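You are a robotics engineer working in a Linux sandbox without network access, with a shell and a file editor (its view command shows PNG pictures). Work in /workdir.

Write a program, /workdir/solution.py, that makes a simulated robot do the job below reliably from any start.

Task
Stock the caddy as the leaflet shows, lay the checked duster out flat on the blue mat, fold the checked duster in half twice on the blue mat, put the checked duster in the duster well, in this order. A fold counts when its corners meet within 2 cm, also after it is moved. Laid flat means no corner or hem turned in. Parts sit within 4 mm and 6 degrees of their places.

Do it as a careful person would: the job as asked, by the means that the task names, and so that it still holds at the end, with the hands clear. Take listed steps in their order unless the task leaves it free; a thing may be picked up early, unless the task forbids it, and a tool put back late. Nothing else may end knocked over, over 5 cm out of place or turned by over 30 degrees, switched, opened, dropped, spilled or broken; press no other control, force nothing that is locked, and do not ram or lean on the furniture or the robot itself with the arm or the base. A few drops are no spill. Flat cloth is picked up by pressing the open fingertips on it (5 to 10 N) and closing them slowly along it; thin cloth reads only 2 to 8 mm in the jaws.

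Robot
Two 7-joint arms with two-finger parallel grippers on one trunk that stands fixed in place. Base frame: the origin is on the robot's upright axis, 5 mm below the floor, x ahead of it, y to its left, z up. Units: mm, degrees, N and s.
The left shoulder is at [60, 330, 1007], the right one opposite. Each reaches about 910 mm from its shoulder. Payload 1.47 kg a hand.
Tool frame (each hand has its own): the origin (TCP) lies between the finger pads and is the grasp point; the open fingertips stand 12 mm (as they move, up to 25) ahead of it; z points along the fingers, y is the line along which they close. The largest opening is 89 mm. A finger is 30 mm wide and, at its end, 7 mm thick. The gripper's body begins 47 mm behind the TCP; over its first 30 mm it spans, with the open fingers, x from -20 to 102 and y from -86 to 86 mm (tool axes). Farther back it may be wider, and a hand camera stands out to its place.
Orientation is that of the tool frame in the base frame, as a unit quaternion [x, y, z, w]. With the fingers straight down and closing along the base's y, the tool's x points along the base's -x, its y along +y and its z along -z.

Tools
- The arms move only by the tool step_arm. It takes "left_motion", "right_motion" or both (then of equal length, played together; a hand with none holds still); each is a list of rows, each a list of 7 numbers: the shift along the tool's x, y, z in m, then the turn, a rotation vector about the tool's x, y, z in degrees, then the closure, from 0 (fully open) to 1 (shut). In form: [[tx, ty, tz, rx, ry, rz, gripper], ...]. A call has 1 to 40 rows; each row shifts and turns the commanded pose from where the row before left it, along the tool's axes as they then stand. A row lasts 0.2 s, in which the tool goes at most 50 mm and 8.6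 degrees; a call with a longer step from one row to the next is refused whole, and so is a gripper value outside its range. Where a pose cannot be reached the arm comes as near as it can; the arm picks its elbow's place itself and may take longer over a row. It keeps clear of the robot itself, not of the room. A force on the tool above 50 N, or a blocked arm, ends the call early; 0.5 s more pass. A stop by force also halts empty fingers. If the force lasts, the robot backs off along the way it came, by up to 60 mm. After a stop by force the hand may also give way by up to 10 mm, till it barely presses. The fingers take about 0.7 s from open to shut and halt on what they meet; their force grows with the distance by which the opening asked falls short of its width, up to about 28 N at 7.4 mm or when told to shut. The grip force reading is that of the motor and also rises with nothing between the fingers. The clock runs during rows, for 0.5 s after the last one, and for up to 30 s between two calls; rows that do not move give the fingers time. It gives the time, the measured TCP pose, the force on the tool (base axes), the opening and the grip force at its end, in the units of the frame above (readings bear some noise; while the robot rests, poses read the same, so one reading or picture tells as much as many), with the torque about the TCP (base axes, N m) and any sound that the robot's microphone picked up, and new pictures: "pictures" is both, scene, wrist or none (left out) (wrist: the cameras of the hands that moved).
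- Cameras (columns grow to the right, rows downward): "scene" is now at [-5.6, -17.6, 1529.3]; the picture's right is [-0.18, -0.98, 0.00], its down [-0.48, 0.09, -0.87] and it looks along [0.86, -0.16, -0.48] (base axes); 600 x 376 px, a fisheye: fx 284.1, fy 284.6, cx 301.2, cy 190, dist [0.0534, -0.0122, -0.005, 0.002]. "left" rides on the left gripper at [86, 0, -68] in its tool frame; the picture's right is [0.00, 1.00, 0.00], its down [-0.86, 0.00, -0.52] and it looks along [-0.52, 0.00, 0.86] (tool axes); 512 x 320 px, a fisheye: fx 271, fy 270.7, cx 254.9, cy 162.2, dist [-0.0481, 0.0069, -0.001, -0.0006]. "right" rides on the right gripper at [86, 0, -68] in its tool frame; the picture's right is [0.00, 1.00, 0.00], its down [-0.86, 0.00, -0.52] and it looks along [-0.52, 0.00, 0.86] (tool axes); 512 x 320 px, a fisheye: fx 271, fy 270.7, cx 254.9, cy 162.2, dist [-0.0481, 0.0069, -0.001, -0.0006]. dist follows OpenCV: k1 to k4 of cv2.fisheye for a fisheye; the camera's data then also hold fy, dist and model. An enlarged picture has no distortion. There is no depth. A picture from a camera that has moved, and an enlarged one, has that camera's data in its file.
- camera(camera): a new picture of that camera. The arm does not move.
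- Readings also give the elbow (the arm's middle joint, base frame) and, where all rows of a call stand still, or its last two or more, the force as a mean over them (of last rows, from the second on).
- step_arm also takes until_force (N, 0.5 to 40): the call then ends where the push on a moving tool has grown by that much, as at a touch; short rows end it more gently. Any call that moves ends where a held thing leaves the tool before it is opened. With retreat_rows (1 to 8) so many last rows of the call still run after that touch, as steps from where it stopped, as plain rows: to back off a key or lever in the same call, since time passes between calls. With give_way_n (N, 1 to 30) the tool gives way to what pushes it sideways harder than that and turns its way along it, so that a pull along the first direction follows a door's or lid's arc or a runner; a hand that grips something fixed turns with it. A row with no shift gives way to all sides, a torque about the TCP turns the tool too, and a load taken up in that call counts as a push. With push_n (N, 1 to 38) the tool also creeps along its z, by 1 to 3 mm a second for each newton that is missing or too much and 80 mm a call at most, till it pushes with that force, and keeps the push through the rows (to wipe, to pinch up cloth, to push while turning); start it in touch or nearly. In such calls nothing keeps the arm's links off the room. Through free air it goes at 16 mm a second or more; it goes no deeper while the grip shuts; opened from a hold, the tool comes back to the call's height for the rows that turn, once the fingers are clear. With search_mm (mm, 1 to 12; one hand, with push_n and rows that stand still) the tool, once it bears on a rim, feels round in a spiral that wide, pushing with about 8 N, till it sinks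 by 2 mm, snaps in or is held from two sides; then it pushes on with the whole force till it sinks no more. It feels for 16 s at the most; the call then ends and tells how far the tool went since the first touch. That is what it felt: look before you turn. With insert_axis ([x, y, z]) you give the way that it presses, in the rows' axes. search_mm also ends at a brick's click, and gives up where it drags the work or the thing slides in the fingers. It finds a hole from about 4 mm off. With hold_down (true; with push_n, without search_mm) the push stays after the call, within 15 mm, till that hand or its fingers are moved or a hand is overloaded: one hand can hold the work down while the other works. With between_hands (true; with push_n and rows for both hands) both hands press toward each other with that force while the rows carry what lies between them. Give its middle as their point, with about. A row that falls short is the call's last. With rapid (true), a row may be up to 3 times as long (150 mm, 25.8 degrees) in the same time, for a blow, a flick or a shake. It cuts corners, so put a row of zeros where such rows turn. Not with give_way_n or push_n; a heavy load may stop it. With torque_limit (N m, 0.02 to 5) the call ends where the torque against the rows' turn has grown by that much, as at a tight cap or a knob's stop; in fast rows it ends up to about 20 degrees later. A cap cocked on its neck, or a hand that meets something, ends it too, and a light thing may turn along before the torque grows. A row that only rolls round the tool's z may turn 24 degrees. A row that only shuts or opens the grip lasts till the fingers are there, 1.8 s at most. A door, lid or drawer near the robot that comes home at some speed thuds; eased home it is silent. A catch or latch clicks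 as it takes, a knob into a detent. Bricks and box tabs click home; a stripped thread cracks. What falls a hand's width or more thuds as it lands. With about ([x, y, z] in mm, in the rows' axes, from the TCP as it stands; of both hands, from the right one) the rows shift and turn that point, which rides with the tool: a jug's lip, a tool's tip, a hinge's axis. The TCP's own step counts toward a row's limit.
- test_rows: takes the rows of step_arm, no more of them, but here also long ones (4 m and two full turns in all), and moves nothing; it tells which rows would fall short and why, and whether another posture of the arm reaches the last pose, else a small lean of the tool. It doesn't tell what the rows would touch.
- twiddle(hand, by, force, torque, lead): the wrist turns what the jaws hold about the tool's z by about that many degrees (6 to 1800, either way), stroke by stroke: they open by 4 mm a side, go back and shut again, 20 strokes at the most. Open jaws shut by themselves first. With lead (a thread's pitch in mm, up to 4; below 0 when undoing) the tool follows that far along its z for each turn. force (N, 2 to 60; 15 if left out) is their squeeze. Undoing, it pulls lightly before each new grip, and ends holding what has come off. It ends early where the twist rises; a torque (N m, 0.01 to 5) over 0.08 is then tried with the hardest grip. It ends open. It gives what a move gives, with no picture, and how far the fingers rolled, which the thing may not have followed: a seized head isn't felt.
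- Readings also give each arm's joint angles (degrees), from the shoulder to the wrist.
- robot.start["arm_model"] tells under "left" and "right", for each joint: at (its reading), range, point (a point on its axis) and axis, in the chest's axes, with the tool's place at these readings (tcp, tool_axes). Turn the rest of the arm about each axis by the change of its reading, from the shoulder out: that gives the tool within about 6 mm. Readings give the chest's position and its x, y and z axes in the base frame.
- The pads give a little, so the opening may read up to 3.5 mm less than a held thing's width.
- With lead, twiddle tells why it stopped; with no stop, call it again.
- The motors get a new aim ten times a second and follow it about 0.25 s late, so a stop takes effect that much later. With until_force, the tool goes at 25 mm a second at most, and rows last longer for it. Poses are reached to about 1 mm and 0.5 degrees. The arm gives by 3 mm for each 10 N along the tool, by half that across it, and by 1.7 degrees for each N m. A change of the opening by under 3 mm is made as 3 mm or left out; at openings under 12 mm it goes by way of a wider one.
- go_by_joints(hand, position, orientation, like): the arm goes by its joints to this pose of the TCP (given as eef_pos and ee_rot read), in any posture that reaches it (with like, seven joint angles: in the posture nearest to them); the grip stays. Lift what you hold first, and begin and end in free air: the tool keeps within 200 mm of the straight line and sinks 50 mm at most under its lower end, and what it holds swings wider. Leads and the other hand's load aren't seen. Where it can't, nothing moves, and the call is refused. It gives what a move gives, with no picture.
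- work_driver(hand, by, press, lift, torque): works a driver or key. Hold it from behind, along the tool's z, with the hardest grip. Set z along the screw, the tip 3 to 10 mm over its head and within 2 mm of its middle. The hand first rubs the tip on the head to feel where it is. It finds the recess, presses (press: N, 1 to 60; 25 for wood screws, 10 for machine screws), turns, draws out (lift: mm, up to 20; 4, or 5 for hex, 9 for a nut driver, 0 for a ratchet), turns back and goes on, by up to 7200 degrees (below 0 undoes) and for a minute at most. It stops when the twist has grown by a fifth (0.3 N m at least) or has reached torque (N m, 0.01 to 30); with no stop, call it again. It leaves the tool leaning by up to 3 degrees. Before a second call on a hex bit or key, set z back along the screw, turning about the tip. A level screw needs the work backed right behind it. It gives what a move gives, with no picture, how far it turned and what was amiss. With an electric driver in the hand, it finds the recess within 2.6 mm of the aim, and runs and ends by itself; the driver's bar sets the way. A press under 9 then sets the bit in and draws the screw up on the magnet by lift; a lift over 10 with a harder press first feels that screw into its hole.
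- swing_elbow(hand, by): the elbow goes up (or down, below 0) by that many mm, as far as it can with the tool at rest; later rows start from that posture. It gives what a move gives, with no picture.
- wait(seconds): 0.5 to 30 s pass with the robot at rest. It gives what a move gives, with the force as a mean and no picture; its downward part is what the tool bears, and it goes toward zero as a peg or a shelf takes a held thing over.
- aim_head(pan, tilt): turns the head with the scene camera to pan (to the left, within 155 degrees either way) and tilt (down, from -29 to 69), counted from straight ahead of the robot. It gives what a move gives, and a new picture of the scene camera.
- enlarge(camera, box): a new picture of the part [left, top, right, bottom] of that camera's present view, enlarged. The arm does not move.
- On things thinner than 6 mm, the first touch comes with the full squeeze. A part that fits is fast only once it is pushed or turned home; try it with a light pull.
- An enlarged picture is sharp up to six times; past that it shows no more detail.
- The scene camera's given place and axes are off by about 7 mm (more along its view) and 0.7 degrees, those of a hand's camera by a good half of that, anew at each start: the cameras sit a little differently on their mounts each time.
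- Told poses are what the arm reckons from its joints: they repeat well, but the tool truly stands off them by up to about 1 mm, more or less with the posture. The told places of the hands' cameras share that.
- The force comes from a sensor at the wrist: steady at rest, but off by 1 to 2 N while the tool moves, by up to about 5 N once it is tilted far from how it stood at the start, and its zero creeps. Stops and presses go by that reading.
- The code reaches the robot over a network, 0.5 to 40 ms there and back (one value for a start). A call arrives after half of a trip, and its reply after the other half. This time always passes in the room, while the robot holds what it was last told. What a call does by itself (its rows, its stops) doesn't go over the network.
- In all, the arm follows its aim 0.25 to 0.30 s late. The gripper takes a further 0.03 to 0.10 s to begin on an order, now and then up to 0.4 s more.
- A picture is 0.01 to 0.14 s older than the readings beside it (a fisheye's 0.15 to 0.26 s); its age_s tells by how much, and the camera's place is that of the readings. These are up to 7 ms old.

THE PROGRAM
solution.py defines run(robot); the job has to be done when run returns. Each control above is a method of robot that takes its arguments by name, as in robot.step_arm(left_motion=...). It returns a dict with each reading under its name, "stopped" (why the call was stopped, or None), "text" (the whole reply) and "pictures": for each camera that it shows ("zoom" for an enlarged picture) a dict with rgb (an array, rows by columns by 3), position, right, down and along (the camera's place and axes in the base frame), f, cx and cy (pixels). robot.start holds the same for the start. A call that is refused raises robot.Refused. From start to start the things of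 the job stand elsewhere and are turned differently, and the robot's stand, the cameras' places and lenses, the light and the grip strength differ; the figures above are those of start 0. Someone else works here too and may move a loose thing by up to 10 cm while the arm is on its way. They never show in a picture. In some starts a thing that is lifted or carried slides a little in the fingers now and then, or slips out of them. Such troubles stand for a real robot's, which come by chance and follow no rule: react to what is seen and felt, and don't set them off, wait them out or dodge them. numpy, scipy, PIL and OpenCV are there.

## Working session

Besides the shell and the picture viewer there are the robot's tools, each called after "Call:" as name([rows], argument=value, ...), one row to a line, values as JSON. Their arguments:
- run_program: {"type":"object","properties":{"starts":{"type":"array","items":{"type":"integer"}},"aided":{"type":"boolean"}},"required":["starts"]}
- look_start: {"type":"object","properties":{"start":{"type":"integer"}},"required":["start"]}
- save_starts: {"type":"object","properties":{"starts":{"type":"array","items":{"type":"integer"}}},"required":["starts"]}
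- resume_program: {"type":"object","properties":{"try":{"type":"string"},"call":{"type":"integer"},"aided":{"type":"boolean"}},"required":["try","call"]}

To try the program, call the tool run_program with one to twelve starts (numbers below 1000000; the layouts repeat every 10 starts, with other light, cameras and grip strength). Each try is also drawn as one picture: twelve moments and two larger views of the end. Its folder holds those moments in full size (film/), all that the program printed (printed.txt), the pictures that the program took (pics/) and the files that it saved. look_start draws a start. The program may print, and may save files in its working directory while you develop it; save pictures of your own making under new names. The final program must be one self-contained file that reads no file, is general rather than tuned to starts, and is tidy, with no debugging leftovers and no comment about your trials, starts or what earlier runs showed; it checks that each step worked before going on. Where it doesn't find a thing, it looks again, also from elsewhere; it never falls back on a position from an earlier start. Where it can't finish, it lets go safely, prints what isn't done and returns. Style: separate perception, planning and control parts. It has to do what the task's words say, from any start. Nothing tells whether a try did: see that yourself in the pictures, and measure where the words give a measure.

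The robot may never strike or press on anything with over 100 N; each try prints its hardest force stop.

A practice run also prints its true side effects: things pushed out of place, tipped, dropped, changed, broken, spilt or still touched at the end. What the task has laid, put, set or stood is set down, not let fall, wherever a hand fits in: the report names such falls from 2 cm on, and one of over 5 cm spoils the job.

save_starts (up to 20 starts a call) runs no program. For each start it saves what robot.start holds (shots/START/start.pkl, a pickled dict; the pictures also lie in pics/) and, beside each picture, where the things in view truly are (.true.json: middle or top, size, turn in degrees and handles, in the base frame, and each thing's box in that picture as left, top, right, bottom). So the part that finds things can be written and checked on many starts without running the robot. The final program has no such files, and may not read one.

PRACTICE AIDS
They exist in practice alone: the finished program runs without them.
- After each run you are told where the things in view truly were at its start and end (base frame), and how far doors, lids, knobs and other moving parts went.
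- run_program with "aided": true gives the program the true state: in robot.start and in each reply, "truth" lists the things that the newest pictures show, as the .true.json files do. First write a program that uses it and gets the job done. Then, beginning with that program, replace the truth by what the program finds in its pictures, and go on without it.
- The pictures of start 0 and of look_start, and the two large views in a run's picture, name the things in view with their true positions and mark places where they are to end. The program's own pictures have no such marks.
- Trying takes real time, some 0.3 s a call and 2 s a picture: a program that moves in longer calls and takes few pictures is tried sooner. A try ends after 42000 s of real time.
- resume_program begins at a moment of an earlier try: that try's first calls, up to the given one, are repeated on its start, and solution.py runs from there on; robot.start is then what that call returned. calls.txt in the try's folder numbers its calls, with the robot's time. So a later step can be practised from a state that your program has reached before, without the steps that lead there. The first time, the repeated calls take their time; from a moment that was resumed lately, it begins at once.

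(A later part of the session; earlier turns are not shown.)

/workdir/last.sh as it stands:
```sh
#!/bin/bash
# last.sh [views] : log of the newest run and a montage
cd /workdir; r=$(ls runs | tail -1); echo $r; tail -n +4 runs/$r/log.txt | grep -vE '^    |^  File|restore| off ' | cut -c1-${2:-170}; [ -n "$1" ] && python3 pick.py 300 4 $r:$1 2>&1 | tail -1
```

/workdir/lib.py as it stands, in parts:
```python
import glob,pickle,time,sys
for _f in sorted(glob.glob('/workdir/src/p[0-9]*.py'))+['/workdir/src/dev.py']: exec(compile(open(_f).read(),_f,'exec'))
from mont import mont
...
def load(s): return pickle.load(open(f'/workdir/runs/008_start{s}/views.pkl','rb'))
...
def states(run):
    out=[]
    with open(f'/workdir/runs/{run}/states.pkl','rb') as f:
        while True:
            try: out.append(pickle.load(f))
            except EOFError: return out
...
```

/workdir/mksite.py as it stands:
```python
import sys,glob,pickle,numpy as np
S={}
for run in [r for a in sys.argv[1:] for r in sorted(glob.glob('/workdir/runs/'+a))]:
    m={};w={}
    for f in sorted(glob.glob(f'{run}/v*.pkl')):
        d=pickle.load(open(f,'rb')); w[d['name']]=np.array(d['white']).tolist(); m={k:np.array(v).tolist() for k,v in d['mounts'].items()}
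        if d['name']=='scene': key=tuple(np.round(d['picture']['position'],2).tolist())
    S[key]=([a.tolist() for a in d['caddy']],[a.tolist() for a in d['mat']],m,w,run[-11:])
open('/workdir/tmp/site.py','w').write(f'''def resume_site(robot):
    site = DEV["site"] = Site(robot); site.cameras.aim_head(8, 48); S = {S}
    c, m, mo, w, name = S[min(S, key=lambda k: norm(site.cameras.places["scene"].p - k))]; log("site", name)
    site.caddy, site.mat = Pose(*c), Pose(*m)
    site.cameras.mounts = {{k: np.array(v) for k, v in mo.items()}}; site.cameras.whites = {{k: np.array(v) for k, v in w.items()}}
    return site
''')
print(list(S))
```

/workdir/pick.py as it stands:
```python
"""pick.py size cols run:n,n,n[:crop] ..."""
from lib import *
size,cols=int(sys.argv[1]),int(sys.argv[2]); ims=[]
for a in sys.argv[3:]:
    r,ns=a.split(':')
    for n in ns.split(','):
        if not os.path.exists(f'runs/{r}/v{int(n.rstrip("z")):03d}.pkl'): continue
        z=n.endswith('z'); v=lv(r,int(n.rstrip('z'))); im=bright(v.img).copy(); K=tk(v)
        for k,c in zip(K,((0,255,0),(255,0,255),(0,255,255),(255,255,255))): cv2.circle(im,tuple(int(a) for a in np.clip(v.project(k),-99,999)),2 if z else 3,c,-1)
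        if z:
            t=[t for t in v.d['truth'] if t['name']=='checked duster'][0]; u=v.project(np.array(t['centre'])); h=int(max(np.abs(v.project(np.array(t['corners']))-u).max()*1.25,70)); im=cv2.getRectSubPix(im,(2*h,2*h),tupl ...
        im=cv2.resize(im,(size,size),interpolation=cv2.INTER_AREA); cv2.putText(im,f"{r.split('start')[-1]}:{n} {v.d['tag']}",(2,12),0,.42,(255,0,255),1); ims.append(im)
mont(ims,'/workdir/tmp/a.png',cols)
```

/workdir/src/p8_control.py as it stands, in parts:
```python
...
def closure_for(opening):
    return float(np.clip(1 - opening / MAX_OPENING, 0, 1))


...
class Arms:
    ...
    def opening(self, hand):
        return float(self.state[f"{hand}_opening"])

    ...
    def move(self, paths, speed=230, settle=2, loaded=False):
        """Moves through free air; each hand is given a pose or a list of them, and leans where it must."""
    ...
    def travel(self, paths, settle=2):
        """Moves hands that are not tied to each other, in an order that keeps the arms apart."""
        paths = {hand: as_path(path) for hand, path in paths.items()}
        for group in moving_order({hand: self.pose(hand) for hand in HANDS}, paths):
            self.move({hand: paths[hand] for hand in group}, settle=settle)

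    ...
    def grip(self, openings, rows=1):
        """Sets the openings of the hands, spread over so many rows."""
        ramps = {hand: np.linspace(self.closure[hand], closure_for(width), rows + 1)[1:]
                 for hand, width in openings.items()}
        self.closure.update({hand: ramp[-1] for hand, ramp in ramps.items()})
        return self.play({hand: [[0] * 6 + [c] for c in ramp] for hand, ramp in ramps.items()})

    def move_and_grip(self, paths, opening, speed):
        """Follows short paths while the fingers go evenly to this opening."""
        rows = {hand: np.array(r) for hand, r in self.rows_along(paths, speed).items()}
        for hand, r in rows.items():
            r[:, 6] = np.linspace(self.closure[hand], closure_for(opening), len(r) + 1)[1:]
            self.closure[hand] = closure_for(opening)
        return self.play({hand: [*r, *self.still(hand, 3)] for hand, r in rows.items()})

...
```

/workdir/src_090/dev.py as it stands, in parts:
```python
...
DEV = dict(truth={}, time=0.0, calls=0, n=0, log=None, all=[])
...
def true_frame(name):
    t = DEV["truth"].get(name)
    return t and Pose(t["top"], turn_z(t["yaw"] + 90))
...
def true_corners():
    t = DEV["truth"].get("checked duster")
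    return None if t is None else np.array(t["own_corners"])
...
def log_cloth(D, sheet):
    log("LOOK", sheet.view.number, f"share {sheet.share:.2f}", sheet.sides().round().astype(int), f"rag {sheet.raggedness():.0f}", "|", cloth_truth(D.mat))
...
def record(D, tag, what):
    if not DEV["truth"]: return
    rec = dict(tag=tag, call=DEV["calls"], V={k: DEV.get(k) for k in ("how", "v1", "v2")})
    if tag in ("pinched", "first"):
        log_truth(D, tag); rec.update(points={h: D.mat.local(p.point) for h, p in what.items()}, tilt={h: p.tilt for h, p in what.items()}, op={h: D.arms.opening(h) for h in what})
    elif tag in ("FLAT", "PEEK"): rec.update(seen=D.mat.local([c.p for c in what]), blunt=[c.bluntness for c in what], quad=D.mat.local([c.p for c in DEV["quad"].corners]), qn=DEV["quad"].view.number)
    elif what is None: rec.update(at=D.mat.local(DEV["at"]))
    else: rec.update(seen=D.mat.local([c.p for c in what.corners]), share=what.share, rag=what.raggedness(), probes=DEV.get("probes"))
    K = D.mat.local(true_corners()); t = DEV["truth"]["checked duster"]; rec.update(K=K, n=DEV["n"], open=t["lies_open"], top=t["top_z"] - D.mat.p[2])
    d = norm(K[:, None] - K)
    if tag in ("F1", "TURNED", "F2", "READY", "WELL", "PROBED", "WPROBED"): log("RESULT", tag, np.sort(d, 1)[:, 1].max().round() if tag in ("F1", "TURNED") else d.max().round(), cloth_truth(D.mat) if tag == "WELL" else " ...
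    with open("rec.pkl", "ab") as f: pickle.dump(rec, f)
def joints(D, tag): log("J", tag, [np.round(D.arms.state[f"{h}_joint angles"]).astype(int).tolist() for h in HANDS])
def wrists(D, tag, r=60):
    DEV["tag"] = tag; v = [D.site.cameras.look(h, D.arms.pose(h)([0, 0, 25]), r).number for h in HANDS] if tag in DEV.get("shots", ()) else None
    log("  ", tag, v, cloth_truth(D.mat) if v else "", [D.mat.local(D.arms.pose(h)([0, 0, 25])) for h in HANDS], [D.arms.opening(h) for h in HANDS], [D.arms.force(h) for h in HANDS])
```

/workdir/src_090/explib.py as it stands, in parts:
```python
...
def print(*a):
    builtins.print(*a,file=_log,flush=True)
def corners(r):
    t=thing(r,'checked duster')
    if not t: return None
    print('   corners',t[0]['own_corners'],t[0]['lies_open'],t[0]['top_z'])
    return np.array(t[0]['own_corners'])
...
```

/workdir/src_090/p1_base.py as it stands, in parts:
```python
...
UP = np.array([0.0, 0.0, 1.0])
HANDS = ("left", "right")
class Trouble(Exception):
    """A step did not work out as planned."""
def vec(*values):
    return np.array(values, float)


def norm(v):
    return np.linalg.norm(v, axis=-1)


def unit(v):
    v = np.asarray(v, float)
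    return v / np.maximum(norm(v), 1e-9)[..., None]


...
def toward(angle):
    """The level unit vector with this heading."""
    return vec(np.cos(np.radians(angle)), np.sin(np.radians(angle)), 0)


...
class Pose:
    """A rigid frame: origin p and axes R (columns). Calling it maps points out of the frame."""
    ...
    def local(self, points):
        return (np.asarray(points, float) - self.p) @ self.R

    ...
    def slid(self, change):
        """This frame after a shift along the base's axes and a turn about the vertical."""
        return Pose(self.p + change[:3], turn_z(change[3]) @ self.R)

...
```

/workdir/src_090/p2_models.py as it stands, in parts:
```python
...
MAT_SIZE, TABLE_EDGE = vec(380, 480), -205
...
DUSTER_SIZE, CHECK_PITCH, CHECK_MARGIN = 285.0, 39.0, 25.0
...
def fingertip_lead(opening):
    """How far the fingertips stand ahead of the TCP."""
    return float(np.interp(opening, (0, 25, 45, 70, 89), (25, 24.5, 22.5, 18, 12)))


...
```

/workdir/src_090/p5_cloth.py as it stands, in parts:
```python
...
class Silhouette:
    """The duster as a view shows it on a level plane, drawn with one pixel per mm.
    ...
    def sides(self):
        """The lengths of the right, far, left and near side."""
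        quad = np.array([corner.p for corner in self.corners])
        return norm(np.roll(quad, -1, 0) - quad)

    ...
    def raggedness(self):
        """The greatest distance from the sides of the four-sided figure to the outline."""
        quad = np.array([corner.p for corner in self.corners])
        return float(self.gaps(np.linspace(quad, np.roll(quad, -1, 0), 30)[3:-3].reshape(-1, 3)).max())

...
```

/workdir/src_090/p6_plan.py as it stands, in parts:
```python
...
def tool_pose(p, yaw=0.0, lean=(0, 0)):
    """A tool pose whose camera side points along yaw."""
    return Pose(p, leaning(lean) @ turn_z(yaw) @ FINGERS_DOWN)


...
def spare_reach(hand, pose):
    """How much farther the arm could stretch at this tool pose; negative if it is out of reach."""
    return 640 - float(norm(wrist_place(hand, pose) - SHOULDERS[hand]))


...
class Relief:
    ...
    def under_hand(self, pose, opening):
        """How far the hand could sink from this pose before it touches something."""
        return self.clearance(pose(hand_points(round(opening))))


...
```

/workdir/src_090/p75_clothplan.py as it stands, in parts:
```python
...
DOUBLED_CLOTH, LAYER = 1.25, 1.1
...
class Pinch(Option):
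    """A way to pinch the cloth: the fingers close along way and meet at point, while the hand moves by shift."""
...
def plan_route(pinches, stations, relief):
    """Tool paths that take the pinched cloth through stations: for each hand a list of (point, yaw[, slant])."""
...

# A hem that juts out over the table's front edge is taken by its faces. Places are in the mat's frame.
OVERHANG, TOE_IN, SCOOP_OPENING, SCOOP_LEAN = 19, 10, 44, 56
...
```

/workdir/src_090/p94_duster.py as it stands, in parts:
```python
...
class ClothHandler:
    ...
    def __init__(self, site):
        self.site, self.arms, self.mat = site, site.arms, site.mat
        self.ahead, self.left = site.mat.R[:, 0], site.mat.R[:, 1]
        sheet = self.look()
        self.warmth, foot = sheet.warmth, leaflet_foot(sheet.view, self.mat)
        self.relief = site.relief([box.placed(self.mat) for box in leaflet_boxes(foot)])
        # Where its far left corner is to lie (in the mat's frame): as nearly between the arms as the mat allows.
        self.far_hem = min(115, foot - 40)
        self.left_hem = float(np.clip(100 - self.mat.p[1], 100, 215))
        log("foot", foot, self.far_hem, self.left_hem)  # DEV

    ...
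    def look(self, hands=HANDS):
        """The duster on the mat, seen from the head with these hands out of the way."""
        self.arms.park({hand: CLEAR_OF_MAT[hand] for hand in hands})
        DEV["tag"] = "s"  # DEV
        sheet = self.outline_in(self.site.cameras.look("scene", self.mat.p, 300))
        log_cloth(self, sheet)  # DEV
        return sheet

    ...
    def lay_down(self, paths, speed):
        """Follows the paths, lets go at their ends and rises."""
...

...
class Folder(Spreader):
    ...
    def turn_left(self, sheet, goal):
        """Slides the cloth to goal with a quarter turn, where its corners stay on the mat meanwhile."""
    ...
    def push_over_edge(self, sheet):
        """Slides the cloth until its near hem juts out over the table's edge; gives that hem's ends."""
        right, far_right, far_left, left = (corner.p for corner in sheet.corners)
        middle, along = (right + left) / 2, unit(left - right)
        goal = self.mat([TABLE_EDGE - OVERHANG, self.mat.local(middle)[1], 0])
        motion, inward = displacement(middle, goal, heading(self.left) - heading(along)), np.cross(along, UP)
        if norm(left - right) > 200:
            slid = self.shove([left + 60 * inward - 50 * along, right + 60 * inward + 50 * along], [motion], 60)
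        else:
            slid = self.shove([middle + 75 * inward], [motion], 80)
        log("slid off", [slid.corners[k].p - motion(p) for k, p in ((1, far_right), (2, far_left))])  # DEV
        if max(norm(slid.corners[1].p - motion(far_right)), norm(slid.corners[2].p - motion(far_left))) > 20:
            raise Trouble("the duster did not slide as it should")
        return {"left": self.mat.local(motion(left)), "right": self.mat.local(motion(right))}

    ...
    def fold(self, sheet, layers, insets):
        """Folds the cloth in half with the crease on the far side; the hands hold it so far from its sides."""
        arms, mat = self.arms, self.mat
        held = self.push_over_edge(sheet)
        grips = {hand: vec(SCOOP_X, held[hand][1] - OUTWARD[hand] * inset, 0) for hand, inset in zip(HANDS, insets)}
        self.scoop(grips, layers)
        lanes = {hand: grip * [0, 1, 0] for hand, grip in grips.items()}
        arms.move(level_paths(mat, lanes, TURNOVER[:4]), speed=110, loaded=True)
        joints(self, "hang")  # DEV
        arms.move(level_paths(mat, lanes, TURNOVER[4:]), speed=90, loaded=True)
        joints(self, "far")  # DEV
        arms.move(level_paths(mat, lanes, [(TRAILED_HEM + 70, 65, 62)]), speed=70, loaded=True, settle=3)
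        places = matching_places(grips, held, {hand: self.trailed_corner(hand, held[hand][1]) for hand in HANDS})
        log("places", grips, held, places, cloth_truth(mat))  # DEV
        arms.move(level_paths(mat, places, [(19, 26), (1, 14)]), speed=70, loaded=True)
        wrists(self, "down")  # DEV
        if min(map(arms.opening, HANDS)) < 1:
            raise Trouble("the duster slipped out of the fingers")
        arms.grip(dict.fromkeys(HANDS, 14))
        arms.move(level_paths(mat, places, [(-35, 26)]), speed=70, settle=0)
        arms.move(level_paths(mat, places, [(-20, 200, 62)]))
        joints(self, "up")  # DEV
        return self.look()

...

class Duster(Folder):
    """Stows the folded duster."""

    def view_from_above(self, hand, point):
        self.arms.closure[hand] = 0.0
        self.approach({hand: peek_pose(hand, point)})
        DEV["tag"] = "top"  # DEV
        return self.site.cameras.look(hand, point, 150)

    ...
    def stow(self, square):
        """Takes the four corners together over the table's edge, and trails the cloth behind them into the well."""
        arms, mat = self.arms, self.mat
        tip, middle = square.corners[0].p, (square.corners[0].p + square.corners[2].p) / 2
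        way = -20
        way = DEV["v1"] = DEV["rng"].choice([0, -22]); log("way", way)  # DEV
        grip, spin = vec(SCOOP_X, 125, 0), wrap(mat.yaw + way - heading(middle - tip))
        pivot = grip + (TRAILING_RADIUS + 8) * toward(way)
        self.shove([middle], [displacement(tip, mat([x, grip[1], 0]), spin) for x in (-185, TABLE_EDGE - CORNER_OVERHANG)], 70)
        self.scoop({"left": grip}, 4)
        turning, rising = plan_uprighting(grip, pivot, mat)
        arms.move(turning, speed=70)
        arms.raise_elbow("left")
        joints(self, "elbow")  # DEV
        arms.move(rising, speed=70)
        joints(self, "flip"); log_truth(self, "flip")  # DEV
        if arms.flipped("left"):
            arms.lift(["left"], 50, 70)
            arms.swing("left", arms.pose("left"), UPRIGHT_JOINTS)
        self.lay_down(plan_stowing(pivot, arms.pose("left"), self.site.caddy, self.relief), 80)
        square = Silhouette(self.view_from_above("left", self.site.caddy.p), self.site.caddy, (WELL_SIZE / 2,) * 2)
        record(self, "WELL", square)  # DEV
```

View /workdir/tmp/a.png

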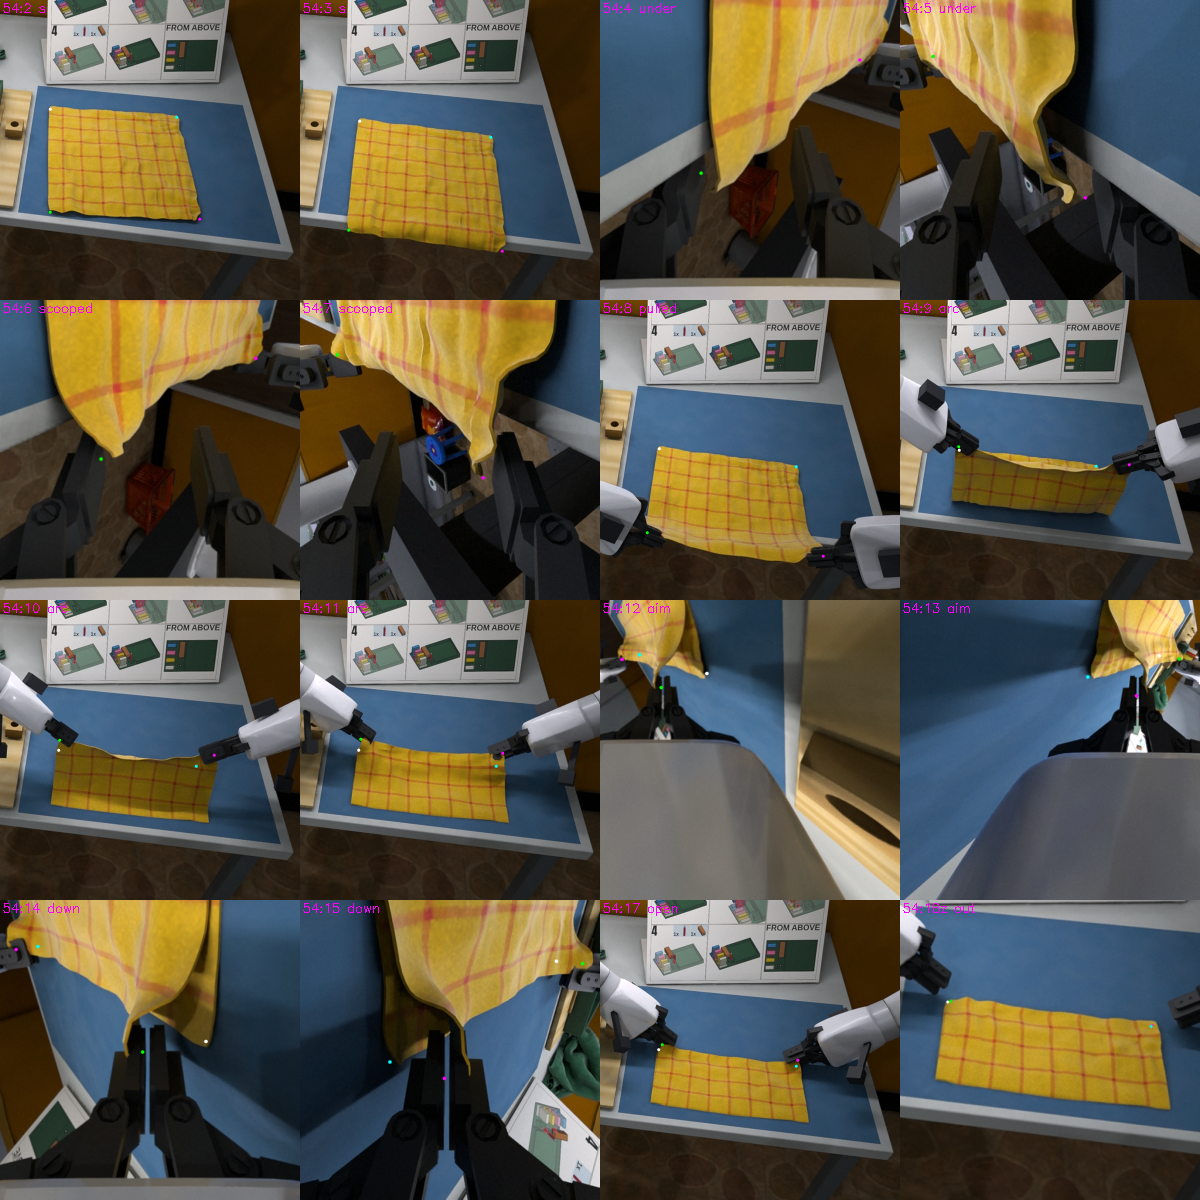

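```bash
cd /workdir
python3 - <<'E'
import re
p='/workdir/src/p75_clothplan.py'; s=open(p).read()
s=s[:s.index("# A hem that juts out over")]+'''# A hem that juts out over the table's front edge is taken by its faces, from the sides. Places are in the mat's frame.
OVERHANG, SCOOP_X, SCOOP_DEPTH, SCOOP_OPENING = 19, TABLE_EDGE - 18, 27, 44
OUTWARD = {"left": 1, "right": -1}
# Stations of the lower fingertips: how far ahead, outward and up, and by how much the hem has been turned over.
SCOOPING = ((-6, 50, 40, 0), (-6, 50, -29, 0), (0, 22, -29, 0), (0, 0, -27, 0))
PULLING = ((-5, -1, 25, 10), (-75, -1, 70, 35))
TURNING_OVER = ((-200, 0, 115, 65), (-135, 0, 148, 95), (-70, 0, 100, 130), (-20, 0, 50, 160))
SETTING_DOWN = ((-4, 0, 28, 172), (0, 0, 16, 180))
WITHDRAWING = ((0, 45, 34, 180), (-20, 60, 110, 160), (-40, 80, 220, 100))
# Where the held corners pass in the caddy's frame, and the heading in which the cloth trails there.
STOWING_TRAIL = (((-190, -225, 45), -70), ((-122, -120, 52), -100), ((-62, -50, 48), -120), ((5, 12, 28), -130), ((48, 52, 5), -135))


def side_pose(hand, relief, tip, roll, opening):
    """A tool pose that points inward with the lower fingertip at tip. As it rolls, the camera passes underneath.

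    It stands steeper where something is in the way, and points farther ahead where the arm is too short.
    """
    side, mat = OUTWARD[hand], relief.mat
    for lean, ahead in itertools.product(range(56, 40, -2), range(0, 25, 2)):
        way = mat.yaw - side * (90 - 9 * np.cos(np.radians(roll)) - ahead)
        R = tool_pose(mat.p, way + side * (90 + roll), lean * toward(way)).R
        pose = Pose(mat(tip) - R @ [0, -np.sign(R[2, 1]) * opening / 2, fingertip_lead(opening)], R)
        if spare_reach(hand, pose) > 5 and (tip[0] < TABLE_EDGE or relief.under_hand(pose, opening) > 0):
            return pose
    raise Trouble(f"the {hand} hand cannot get to the hem")


def side_paths(relief, places, stations, opening=0):
    """For each hand its poses at these stations, counted from its place."""
    return {hand: [side_pose(hand, relief, place + vec(x, OUTWARD[hand] * y, z), roll, opening) for x, y, z, roll in stations]
            for hand, place in places.items()}


def matching_places(grips, free):
    """Where the fingertips go to put the held corners on the free ones, with the hem just slack between them."""
    middle, along = (free["left"] + free["right"]) / 2 - [4, 0, 0], unit(free["left"] - free["right"])
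    half = norm(grips["left"] - grips["right"]) / 2 - 1
    return {hand: middle + OUTWARD[hand] * half * along for hand in HANDS}


def plan_stowing(pose, caddy, relief):
    """The left hand's path from pose: it leads the held corners to the well, and across it."""
    hold = Pinch("left", pose, 0, pose(fingertip_lead(0) * UP), pose.R[:, 1], 0, np.zeros(3))
    stations = [(caddy(point), caddy.yaw + way + 45, (0, -25), (1.5, 1)) for point, way in STOWING_TRAIL]
    return plan_route({"left": hold}, {"left": stations}, relief)
'''
open(p,'w').write(s)
p='/workdir/src/p94_duster.py'; s=open(p).read()
a=s.index('''        return {"left": self.mat.local(motion(left)), "right"'''); b=s.index("class Duster(Folder)")
s=s[:a]+'''        held = {"left": self.mat.local(motion(left)), "right": self.mat.local(motion(right))}
        DEV["F"] = dict(held=held, slid=self.mat.local([c.p for c in slid.corners]), K0=self.mat.local(true_corners()), n0=DEV["n"]) if DEV["truth"] else {}  # DEV
        return {hand: vec(SCOOP_X, corner[1] - OUTWARD[hand] * SCOOP_DEPTH, 0) for hand, corner in held.items()}

    def scoop(self, grips, layers):
        """Raises the lower fingers under the jutting corners and shuts the upper ones on them."""
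        arms, relief = self.arms, self.relief
        arms.closure.update(dict.fromkeys(grips, closure_for(SCOOP_OPENING)))
        arms.travel(side_paths(relief, grips, [(0, 70, 170, 0)], SCOOP_OPENING), settle=0)
        for _ in range(2):
            arms.move(side_paths(relief, grips, SCOOPING, SCOOP_OPENING), speed=70, settle=0)
            joints(self, "low"); wrists(self, "under")  # DEV
            arms.move(side_paths(relief, grips, [(0, 0, 3, 0)], SCOOP_OPENING), speed=30, settle=1)
            wrists(self, "scooped")  # DEV
            arms.move_and_grip(side_paths(relief, grips, [(0, 0, 3, 0)]), 0, 12)
            wrists(self, "shut"); DEV["F"]["op"] = [arms.opening(h) for h in HANDS]  # DEV
            grips = {hand: grip for hand, grip in grips.items() if not -0.4 < arms.opening(hand) - LAYER * layers < 2.5}
            if not grips:
                return
            arms.move_and_grip(side_paths(relief, grips, [(-6, 50, 25, 0)], SCOOP_OPENING), SCOOP_OPENING, 30)
        raise Trouble("the fingers did not catch the hem")

    def free_corners(self):
        """Where the head finds the far corners of the cloth that the hands have pulled near, in the mat's frame."""
        DEV["tag"] = "pulled"  # DEV
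        sheet = Silhouette(self.site.cameras.look("scene", self.mat.p, 300), self.mat * Pose([-60, -4, 0]), (100, 250))
        log_cloth(self, sheet)  # DEV
        return {"left": self.mat.local(sheet.corners[2].p), "right": self.mat.local(sheet.corners[1].p)}

    def free_corner(self, hand, corner):
        """The same, more closely, for the corner under a hand."""
        DEV["tag"] = "aim"  # DEV
        view = self.site.cameras.look(hand, self.mat(corner), 70)
        sheet = Silhouette(view, self.mat * Pose(corner - [10, 10 * OUTWARD[hand], 0]), (45, 45))
        return self.mat.local(sheet.corners[2 if hand == "left" else 1].p)

    def fold(self, sheet, layers):
        """Folds the near half of the cloth onto the far half."""
        arms, relief = self.arms, self.relief
        grips = self.push_over_edge(sheet)
        self.scoop(grips, layers)
        arms.move(side_paths(relief, grips, PULLING), speed=80, loaded=True)
        joints(self, "pulled")  # DEV
        free = self.free_corners()
        DEV["F"].update(head=free, K1=self.mat.local(true_corners()), n1=DEV["n"]) if DEV["truth"] else None  # DEV
        places = matching_places(grips, free)
        arms.move(side_paths(relief, places, TURNING_OVER), speed=80, loaded=True)
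        near = {hand: self.free_corner(hand, free[hand]) for hand in HANDS}  # DEV
        DEV["F"].update(near=near, places=places, K2=self.mat.local(true_corners()), n2=DEV["n"]) if DEV["truth"] else None  # DEV
        arms.move(side_paths(relief, places, SETTING_DOWN), speed=60, loaded=True)
        wrists(self, "down"); joints(self, "down")  # DEV
        if min(map(arms.opening, HANDS)) < 0.7:
            raise Trouble("the duster slipped out of the fingers")
        arms.grip(dict.fromkeys(HANDS, 14))
        arms.move(side_paths(relief, places, WITHDRAWING[:1]), speed=60, settle=0)
        arms.move(side_paths(relief, places, WITHDRAWING[1:]), settle=0)
        return self.look()

    def fold_twice(self, sheet):
        """Leaves a square with the duster's four corners at the near left."""
        for layers, which in ((1, "first"), (2, "second")):
            sheet = self.fold(sheet, layers)
            record(self, f"F{layers}", sheet)  # DEV
            if not (0.45 < sheet.share * layers < 0.62 and sheet.raggedness() < 18):
                raise Trouble(f"the {which} fold went wrong")
            sheet = self.turn_left(sheet, self.mat([DUSTER_SIZE / 2 / layers - 180, np.clip(-self.mat.p[1], 0, 95), 0]))
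            record(self, "TURNED" if layers == 1 else "READY", sheet)  # DEV
        return sheet


'''+s[b:]
a=s.index('''        arms, mat = self.arms, self.mat
        tip, middle = square.corners[0].p'''); b=s.index('''        square = Silhouette(self.view_from_above''')
s=s[:a]+'''        grips = {"left": self.push_over_edge(square)["left"]}
        self.scoop(grips, 4)
        self.arms.move(side_paths(self.relief, grips, [(5, 0, 35, 0)]), speed=70, settle=0)
        self.lay_down(plan_stowing(self.arms.pose("left"), self.site.caddy, self.relief), 80)
'''+s[b:]
s=s.replace("self.left_hem = float(np.clip(100 - self.mat.p[1], 100, 215))","self.left_hem = float(np.clip(100 - self.mat.p[1], 100, 215))")
s=s.replace('''goal = self.mat([TABLE_EDGE - OVERHANG, self.mat.local(middle)[1], 0])''','''goal = self.mat([TABLE_EDGE - OVERHANG, min(self.mat.local(middle)[1], 180 - norm(left - right) / 2), 0])''')
s=s.replace("juts out over the table's edge; gives that hem's ends.","juts out over the table's edge; gives the places to grip it at.")
open(p,'w').write(s)
p='/workdir/src/dev.py'; s=open(p).read()
s=s.replace('''rec = dict(tag=tag, call=DEV["calls"],''','''rec = dict(tag=tag, call=DEV["calls"], F=DEV.get("F"),''')
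open(p,'w').write(s)
p='/workdir/mksite.py'; s=open(p).read()
s=s.replace("if d['name']=='scene': key=tuple(np.round(d['picture']['position'],2).tolist())","key=tuple(d['mat'][0].tolist()) if 'mat' in d else None").replace('site.cameras.places["scene"].p - k','true_frame("blue mat").p + [0, 0, 2] - k').replace("print(list(S))","")
open(p,'w').write(s)
E
python3 mksite.py 074_start54
./mk.sh exp/none.py 'DEV["shots"]=("scooped",); D.stow(D.fold_twice(D.look())); A.park(PARKED); site.cameras.look("scene",site.caddy.p,150)'
```

```text
(no output)
```

Call:
resume_program(try="074_start54", call=260, aided=true)

```text
start 54: the program ran to its end; ended at 739 s after 104 calls; force stops 0; side effects: none; picture: runs/093_start54/film.png
truly, at the start (base frame, mm): chalk carton middle [520.0, 564.0, 801.0], turned 79.0 degrees; chalk carton middle [561.0, 451.0, 801.0], turned -90.0 degrees; chalk carton middle [553.0, 174.0, 801.0], turned 165.0 degrees; chalk carton middle [562.0, 275.0, 801.0], turned -90.0 degrees; board rubber middle [626.0, 75.0, 776.0], turned 177.0 degrees; chalk holder middle [716.0, 105.0, 810.0], turned -90.0 degrees; checked duster middle [763.0, -196.0, 764.0], its own corners [[747.0, -144.0, 748.0], [671.0, -176.0, 763.0], [808.0, -312.0, 748.0], [799.0, -149.0, 753.0]], 29% lying open; blue mat top [705.0, -169.0, 747.0], turned -90.0 degrees; duster well top [735.0, 260.0, 763.0], turned -90.0 degrees; caddy kit board middle [687.0, 331.0, 765.0], turned -90.0 degrees; blackboard caddy middle [735.0, 331.0, 776.0], turned -90.0 degrees
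truly, at the end (base frame, mm): chalk carton middle [758.0, 475.0, 806.0], turned 90.0 degrees; chalk carton middle [653.0, 475.0, 806.0], turned -90.0 degrees; chalk carton middle [810.0, 475.0, 806.0], turned -90.0 degrees; chalk carton middle [705.0, 475.0, 806.0], turned -90.0 degrees; board rubber middle [780.0, 398.0, 781.0], turned -90.0 degrees; chalk holder middle [666.0, 397.0, 817.0], turned -77.0 degrees; checked duster middle [746.0, 246.0, 767.0], its own corners [[816.0, 315.0, 768.0], [815.0, 309.0, 764.0], [818.0, 301.0, 765.0], [814.0, 317.0, 770.0]], 26% lying open; blue mat top [705.0, -169.0, 747.0], turned -90.0 degrees; duster well top [735.0, 261.0, 763.0], turned -90.0 degrees
```

```bash
cd /workdir && ./last.sh 8z,11,12,13,16z,17z,18z,19,21,22,23 200 | grep -v " J "
```

```text
093_start54
c6 t542 foot 190.00 115 215.00
c8 t544 LOOK 2 share 1.05 [293 292 300 290] rag 7 | [[-180,178,-2],[-158,-101,3],[123,-84,1],[110,203,-1]] open 0.97 top 6
c14 t558 slid [[left 0.00 [0.7 0.2 3.2]] [right 0.00 [ 0.4 -0.9  4.4]]]
c18 t563 LOOK 3 share 0.99 [273 291 279 291] rag 3 | [[-217,174,-7],[-223,-104,-5],[62,-111,2],[73,174,-1]] open 0.95 top 5
c20 t570    under None  [[-219.2  138.5  -10.1] [-220.4  -69.3  -10.4]] [43.90 43.90] [[-0.2  0.2  0. ] [ 0.9 -0.4  0.2]]
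c23 t572    scooped [4 5] [[-215,170,17],[-219,-97,19],[62,-111,2],[73,174,-1]] open 0.95 top 19 [[-221.9  138.9   20.3] [-221.   -69.3   19.7]] [43.90 43.90] [[-0.4 -0.2 -0.3] [ 0.5 -0.7 -0.1]]
c24 t576    shut None  [[-222.3  153.     3.6] [-223.2  -82.3    3. ]] [1.70 2.00] [[ 0.1 -0.1  0.1] [ 1.  -0.7  0.2]]
c26 t578 LOOK 6 share 0.48 [130 286 137 295] rag 3 | [[-291,177,75],[-296,-103,79],[-36,-112,2],[-25,171,-1]] open 0.91 top 79
c30 t586    down None  [[-27.2 147.2  16.1] [-33.2 -84.7  15.7]] [1.70 2.00] [[-0.1  0.2 -0.3] [ 0.6 -0.5  0.4]]
c35 t597 LOOK 9 share 0.54 [144 292 151 297] rag 7 | [[-28,165,0],[-29,-112,-2],[-34,-113,-1],[-28,171,-1]] open 0.5 top 10
c35 t597 RESULT F1 6.00 
c40 t612 slid [[right 0.00 [ 1.  -1.   2.8]]]
c44 t618 LOOK 10 share 0.52 [293 137 297 148] rag 6 | [[-163,177,0],[107,156,-2],[111,150,0],[-169,178,-2]] open 0.49 top 9
c44 t618 RESULT TURNED 7.00 
c49 t631 slid [[right 0.00 [ 1.2 -0.6  3.8]]]
c53 t637 LOOK 11 share 0.49 [275 138 281 147] rag 5 | [[-215,178,-4],[63,180,-2],[67,174,0],[-220,178,-8]] open 0.49 top 9
c55 t644    under None  [[-220.4  137.   -10.1] [-219.8   72.1  -10.1]] [43.60 43.90] [[-0.4  0.1 -0.5] [ 0.7 -0.6  0. ]]
c58 t646    scooped [12 13] [[-214,172,21],[63,180,-2],[67,174,0],[-217,172,20]] open 0.5 top 21 [[-220.6  137.1   19.7] [-221.3   72.1   19.8]] [43.60 43.90] [[-0.4 -0.1 -0.5] [ 0.7 -0.1 -0.1]]
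c59 t649    shut None  [[-223.5  150.3    3.7] [-223.6   59.6    3.1]] [2.60 2.30] [[-0.6 -3.2  0. ] [0.6 2.4 0.1]]
c61 t652 LOOK 14 share 0.23 [133 143 134 139] rag 2 | [[-291,178,79],[-39,182,-2],[-35,176,0],[-294,176,80]] open 0.46 top 80
c65 t659    down None  [[-31.3 159.9  16.1] [-31.   68.5  15.3]] [2.60 2.60] [[-0.1 -3.9 -0.5] [0.5 3.4 0.6]]
c70 t670 LOOK 17 share 0.26 [154 148 138 147] rag 4 | [[-37,192,5],[-37,183,-2],[-33,176,-2],[-32,189,3]] open 0.25 top 21
c70 t670 RESULT F2 18.00 
c75 t684 slid [[right 0.00 [ 1.  -0.9  2.9]]]
c79 t690 LOOK 18 share 0.26 [151 153 139 141] rag 7 | [[-184,154,2],[-175,152,-2],[-168,156,-2],[-181,158,2]] open 0.26 top 21
c79 t690 RESULT READY 17.00 
c84 t702 slid [[right 0.00 [ 1.7 -0.9  2.6]]]
c88 t708 LOOK 19 share 0.23 [129 153 121 141] rag 7 | [[-229,154,-7],[-219,152,-9],[-213,156,-5],[-228,157,-5]] open 0.26 top 20
c90 t715    under None  [[-219.4  120.9  -10.2] [-163.8 -422.   327.5]] [43.60 79.50] [[-0.4  0.   0. ] [ 0.6 -1.  -0.2]]
c93 t717    scooped [20 21] [[-227,151,22],[-219,149,17],[-212,154,16],[-226,154,25]] open 0.26 top 25 [[-220.8  120.7   19.7] [-163.8 -422.   327.4]] [43.60 79.50] [[-0.1  0.  -0.4] [ 0.7 -0.9 -0.2]]
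c94 t720    shut None  [[-223.2  134.4    3.6] [-163.8 -422.   327.5]] [5.00 79.50] [[-0.4 -0.1  1.3] [ 0.7 -0.8 -0.1]]
c97 t729    down 22 [[80,482,51],[81,472,47],[81,464,50],[78,480,55]] open 0.23 top 55
c102 t736 RESULT WELL 17.00 [[114,482,18],[113,476,14],[116,468,15],[112,484,20]] open 0.26 top 34
```

View /workdir/tmp/a.png

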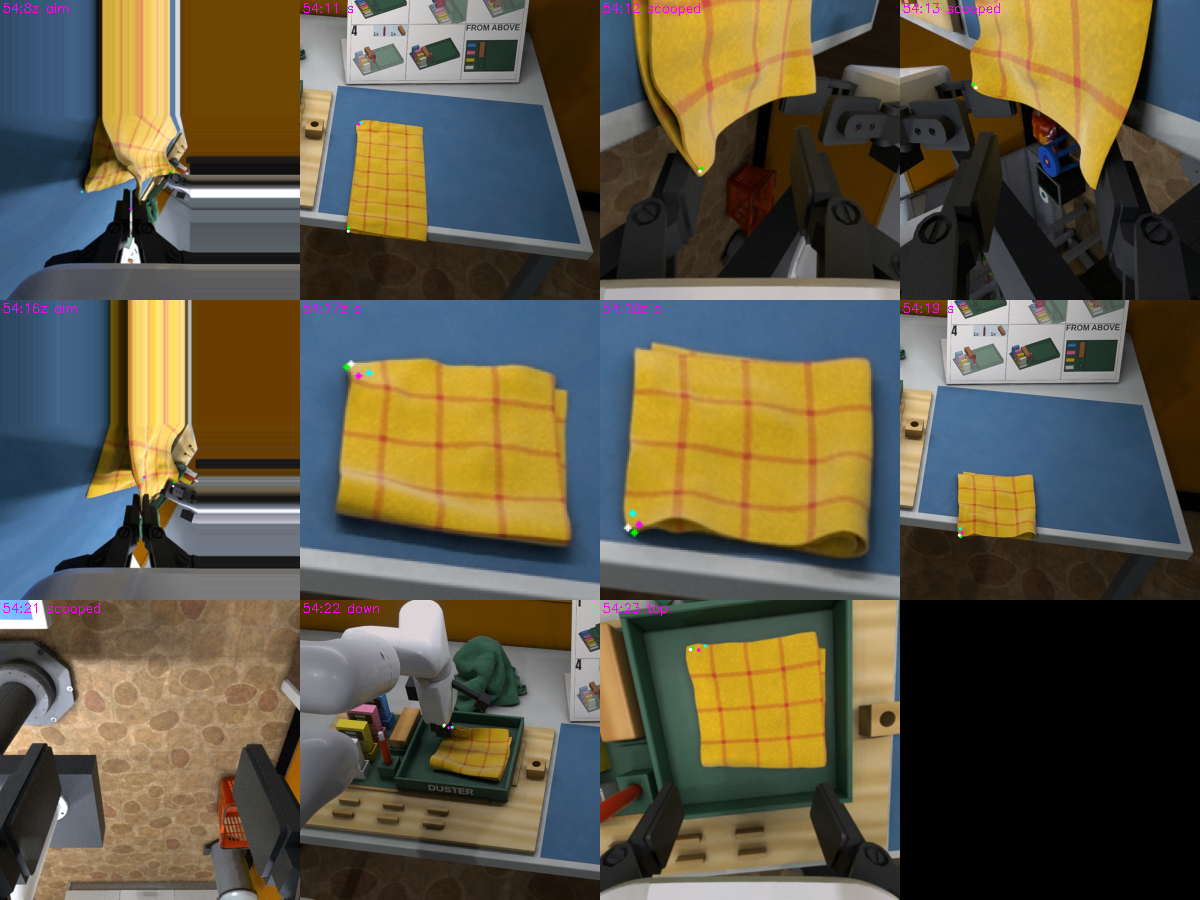

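```bash
cd /workdir; awk '{c=substr($1,2)+0} c>=160 && c<=215' runs/090_start72/log.txt | grep -vE "restore| off |pair" | cut -c1-150 | head -24; grep -B3 -hE "cannot get there|fell short" runs/090_start7[058]/log.txt | cut -c1-330
```

```text
c160 t319 LOOK 50 share 0.58 [198 246 195 256] rag 15 | [[-24,-9,1],[61,-59,10],[25,141,2],[-38,215,9]] open 0.54 top 34
c167 t335 gather 51 [[left [-21.1 198.3] [-149.    7.    4.] 28 1.60]] [[-1.3  1.2  6.9]]
c172 t343 gather 52 [[right [-31.3 -20.1] [128.   0.   0.] 37 10.80]] [[-1.3 -1.   7. ]]
c174 t350 width 245.81 [-0.3  2.1 -0.6] [1.60 2.40]
c176 t356    down 53 [[98,-17,8],[-135,-61,31],[-163,162,1],[97,192,27]] open 0.76 top 33
c181 t363 LOOK 54 share 0.88 [278 245 301 255] rag 5 | [[97,-11,9],[-136,-60,30],[-163,163,1],[130,191,1]] open 0.82 top 30
c184 t369 TROUBLE <run_path>.Trouble: the duster has been moved
c188 t376 LOOK 56 share 0.88 [278 245 301 255] rag 5 | [[97,-11,9],[-136,-60,30],[-163,163,1],[130,191,1]] open 0.82 top 30
c191 t382 TROUBLE <run_path>.Trouble: the duster has been moved
c195 t388 LOOK 58 share 0.88 [278 245 301 254] rag 5 | [[97,-11,9],[-136,-60,30],[-163,163,1],[130,191,1]] open 0.82 top 30
c198 t394 TROUBLE <run_path>.Trouble: the duster has been moved
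c202 t401 LOOK 60 share 0.88 [278 246 301 254] rag 5 | [[97,-11,9],[-136,-60,30],[-163,163,1],[130,191,1]] open 0.82 top 30
c205 t406 TROUBLE <run_path>.Trouble: the duster has been moved
c209 t413 LOOK 62 share 0.88 [278 245 301 255] rag 5 | [[97,-11,9],[-136,-60,30],[-163,163,1],[130,191,1]] open 0.82 top 30
c212 t419 TROUBLE <run_path>.Trouble: the duster has been moved
c556 t1247 LOOK 139 share 0.36 [212 134 127 204] rag 28 | [[-35,-209,-1],[-174,-42,12],[76,-96,9],[-195,-93,-1]] open 0.36 top 34
c563 t1261 gather 140 [[right [-106.4  -33.8] [11.  0.  0.] 37 2.40]] [[-0.6  2.3  6.8]]
c567 t1270 LOOK 141 share 0.34 [243 171 179 149] rag 49 | [[-7,59,17],[-126,-47,71],[19,30,-1],[-128,17,10]] open 0.23 top 99
c567 t1270 TROUBLE <run_path>.Trouble: the hands cannot get there
--
c320 t623 peek 86 [[[-158.  -62.] 18] [[107. -79.] 15] [[126. 185.] 12] [[-158.  213.] 3]]
c326 t636    patted 87 [[-164,-65,11],[-153,213,1],[121,183,15],[108,-77,10]] open 0.96 top 15
c329 t642    off right [ 815.4 -191.4  774.8   45.7   14.    14.3] 40.95 0.33 12.17 [-8.00 62.40 31.20 59.70 -19.30 47.40 -30.50] [right hand out of reach, approached as far as the arm can: row 4 (row 4: the arm would meet the other arm; short by 8.0 mm and 0.0 degrees)]
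c329 t642 TROUBLE <run_path>.Trouble: the right hand fell short of its aim
--
c381 t742    off right [ 540. -590. 1100.    0.    0.    0.] 3.63 0.28 60.00 [-49.80 16.90 27.10 75.90 -7.60 89.10 -23.70] []
c386 t750    patted 102 [[-164,-67,12],[-153,213,1],[128,189,17],[111,-80,11]] open 0.97 top 17
c389 t757    off right [ 815.  -190.6  774.8   45.8   13.9   14.3] 40.21 0.22 12.43 [-8.40 62.30 32.00 60.80 -20.70 46.70 -29.50] [right hand out of reach, approached as far as the arm can: row 4 (row 4: the arm would meet the other arm; short by 4.0 mm and 0.0 degrees)]
c389 t757 TROUBLE <run_path>.Trouble: the right hand fell short of its aim
--
c389 t820 LOOK 95 share 0.34 [196 169 175 138] rag 13 | [[-164,117,5],[-92,90,0],[-96,76,4],[-168,111,2]] open 0.31 top 25
c396 t835 gather 96 [[right [-19.9  95.3] [44.  0.  0.] 37 2.80]] [[ 1.5 -1.3  6.8]]
c400 t844 LOOK 97 share 0.25 [222 199  98 137] rag 41 | [[-79,55,0],[-93,-40,11],[-106,-28,23],[-66,15,0]] open 0.21 top 94
c400 t844 TROUBLE <run_path>.Trouble: the hands cannot get there
c407 t853 LOOK 98 share 0.28 [193 206 146 162] rag 49 | [[-79,56,0],[-97,-22,0],[-108,-7,6],[-65,16,0]] open 0.24 top 36
c414 t866 gather 99 [[right [-62.  -61.7] [-36.   0.   0.] 37 4.00]] [[-0.5 -1.5  7. ]]
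c418 t875 LOOK 100 share 0.26 [202 220 103 128] rag 24 | [[-103,26,0],[-103,-51,46],[-107,-28,24],[-79,10,2]] open 0.2 top 100
c418 t875 TROUBLE <run_path>.Trouble: the hands cannot get there
```

```bash
cd /workdir && python3 pick.py 330 4 090_start72:54,55 090_start70:141 090_start78:97; awk '{c=substr($1,2)+0} c>=181 && c<=184' runs/090_start72/log.txt | grep pair | cut -c1-120; awk '{c=substr($1,2)+0} c>=320 && c<=329' runs/090_start75/log.txt | cut -c1-120; python3 - <<'E'
from lib import *
for s in states('090_start75'):
    if 325<=s['call']<=329: print(s['call'],s['left_eef_pos'],s['right_eef_pos'],s['left_opening'])
E
```

```text
c181 t363    pair [[[139. 186.] 0.82] [[-157.  160.] 0.84]] 5.18 0.25
c181 t363    pair [[[-157.  160.] 0.84] [[139. 186.] 0.82]] 5.18 0.43
c181 t363    pair [[[-157.  160.] 0.84] [[-134.  -86.] 0.70]] 4.63 -0.04
c181 t363    pair [[[-134.  -86.] 0.70] [[137. -47.] 0.48]] 4.18 0.22
c181 t363    pair [[[139. 186.] 0.82] [[137. -47.] 0.48]] 4.16 0.09
c181 t363    pair [[[-157.  160.] 0.84] [[137. -47.] 0.48]] -2.27 0.08
c320 t623 peek 86 [[[-158.  -62.] 18] [[107. -79.] 15] [[126. 185.] 12] [[-158.  213.] 3]]
c326 t636    patted 87 [[-164,-65,11],[-153,213,1],[121,183,15],[108,-77,10]] open 0.96 top 15
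c329 t642    off right [ 815.4 -191.4  774.8   45.7   14.    14.3] 40.95 0.33 12.17 [-8.00 62.40 31.20 59.70 -19.30 47.4
c329 t642 TROUBLE <run_path>.Trouble: the right hand fell short of its aim
325 [549.8, -200.5, 910.3] [541.3, -590.3, 1097.9] 0.0
327 [549.9, -200.4, 911.6] [817.0, -192.3, 928.3] 0.0
328 [549.8, -200.4, 911.6] [815.6, -191.4, 836.5] 0.0
329 [549.8, -200.5, 911.6] [799.6, -175.8, 809.2] 0.0
```

View /workdir/tmp/a.png

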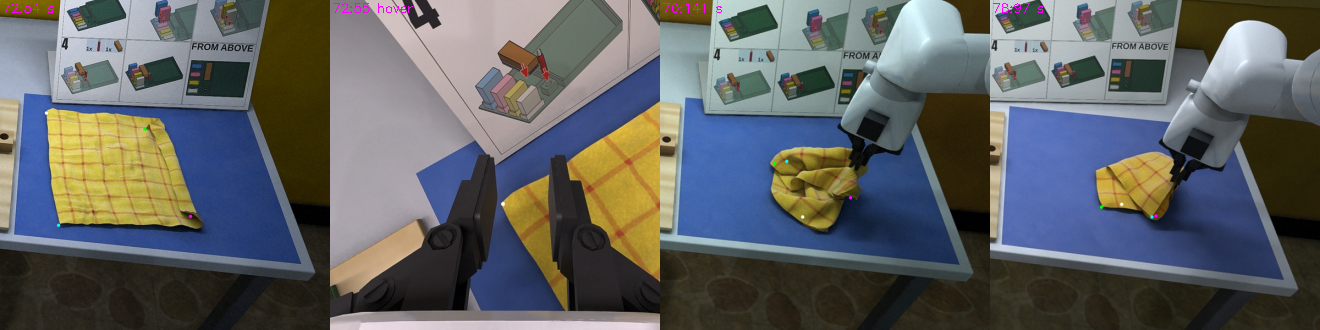

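```bash
cd /workdir && grep -n "class View" -A95 src/p3_see.py | grep -A16 -E "def (plan|__init__)" | cut -c1-150; cat > tmp/ct.py <<'E'
import sys; sys.path.insert(0,'/workdir')
from lib import *
def recs(d):
    out=[]
    if not os.path.exists(d+'/rec.pkl'): return out
    with open(d+'/rec.pkl','rb') as f:
        while True:
            try: out.append(pickle.load(f))
            except EOFError: return out
if __name__=='__main__':
  T={'pat':[],'both':[]}
  for d in sorted(glob.glob(f'/workdir/runs/{sys.argv[1]}*')):
    R=recs(d)
    for i,r in enumerate(R):
        if r['tag']!='before': continue
        p=[x for x in R[:i] if x['tag']=='PEEK'][-1]; q=[x for x in R[i:] if x['tag']=='PEEK']
        if not q: continue
        q=q[0]; j=norm(p['seen']-r['at']).argmin(); k=norm(p['K']-r['at']).argmin()
        if norm(q['K'][k]-p['K'][k])>35 or q['call']-p['call']>100: continue
        def short(K): 
            o=np.argsort(norm(K-K[k])); return 280*2**.5-norm((K[o[3]]-K[k])[:2])
        T[r['V']['how']].append([p['blunt'][j],q['blunt'][j],p['K'][k,2],q['K'][k,2],short(p['K']),short(q['K'])])
  for h,t in T.items():
    t=np.array(t)
    for lo,hi in ((-99,8),(8,14),(14,99)):
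        u=t[(t[:,0]>=lo)&(t[:,0]<hi)]; print(h,lo,len(u),'blunt,z,short before/after',u.mean(0).round(1))
E
python3 tmp/ct.py 090
```

```text
21-    def __init__(self, picture, mount=np.zeros(6), white=np.ones(3), screens=()):
22-        self.raw = picture["rgb"].astype(np.float32)
23-        self.told = told_pose(picture)
24-        self.f, self.centre = picture["f"], vec(picture["cx"], picture["cy"])
25-        self.screens = list(screens)
26-        self.correct(mount)
27-        self.balance(white)
28-
29-    def correct(self, mount):
30-        self.pose = self.told.nudged(mount)
31-
32-    def balance(self, white):
33-        self.rgb = self.raw / np.asarray(white, np.float32)
34-        hsv = cv2.cvtColor(cv2.GaussianBlur(self.rgb, (0, 0), 0.8), cv2.COLOR_RGB2HSV)
35-        self.hue, self.saturation, self.value = cv2.split(hsv)
36-        self.likenesses = {}
37-
--
68-    def plan(self, image, frame, half, step):
69-        """The image drawn onto the x-y plane of frame: rows run along x and columns along y."""
70-        shape = (2 * np.asarray(half) / step).astype(int) + 1
71-        basis = np.column_stack([frame.R[:, 1] * step, frame.R[:, 0] * step,
72-                                 frame([-half[0], -half[1], 0]) - self.pose.p])
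73-        lens = np.array([[self.f, 0, self.centre[0]], [0, self.f, self.centre[1]], [0, 0, 1]])
74-        return cv2.warpPerspective(np.asarray(image, np.float32), lens @ self.pose.R.T @ basis,
75-                                   (int(shape[1]), int(shape[0])), flags=cv2.INTER_LINEAR | cv2.WARP_INVERSE_MAP)
76-
77-    def likeness(self, colour):
78-        """How well each pixel matches a named colour, from 0 to 1."""
79-        if colour not in self.likenesses:
80-            hue, spread, low, high = COLOURS[colour]
81-            fit = np.minimum.reduce([(spread - np.abs(wrap(self.hue - hue))) / 6, (self.saturation - low) / 0.06,
82-                                     (high - self.saturation) / 0.06, (self.value - 8) / 6])
83-            self.likenesses[colour] = np.clip(0.5 + fit, 0, 1).astype(np.float32)
84-        return self.likenesses[colour]
pat -99 3 blunt,z,short before/after [  1.7  -0.1   6.1   4.1 -11.4 -13. ]
pat 8 15 blunt,z,short before/after [11.3 10.6  7.8  7.5  9.2  4.1]
pat 14 26 blunt,z,short before/after [17.2 14.6 12.5 10.8  8.4  3.4]
both -99 3 blunt,z,short before/after [ 5.2  2.6  4.4  1.4  0.8 -1.3]
both 8 12 blunt,z,short before/after [10.8  8.9  7.   6.4  7.  -1.9]
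both 14 21 blunt,z,short before/after [17.8 11.1 12.3 10.6  9.4 -1.1]
```

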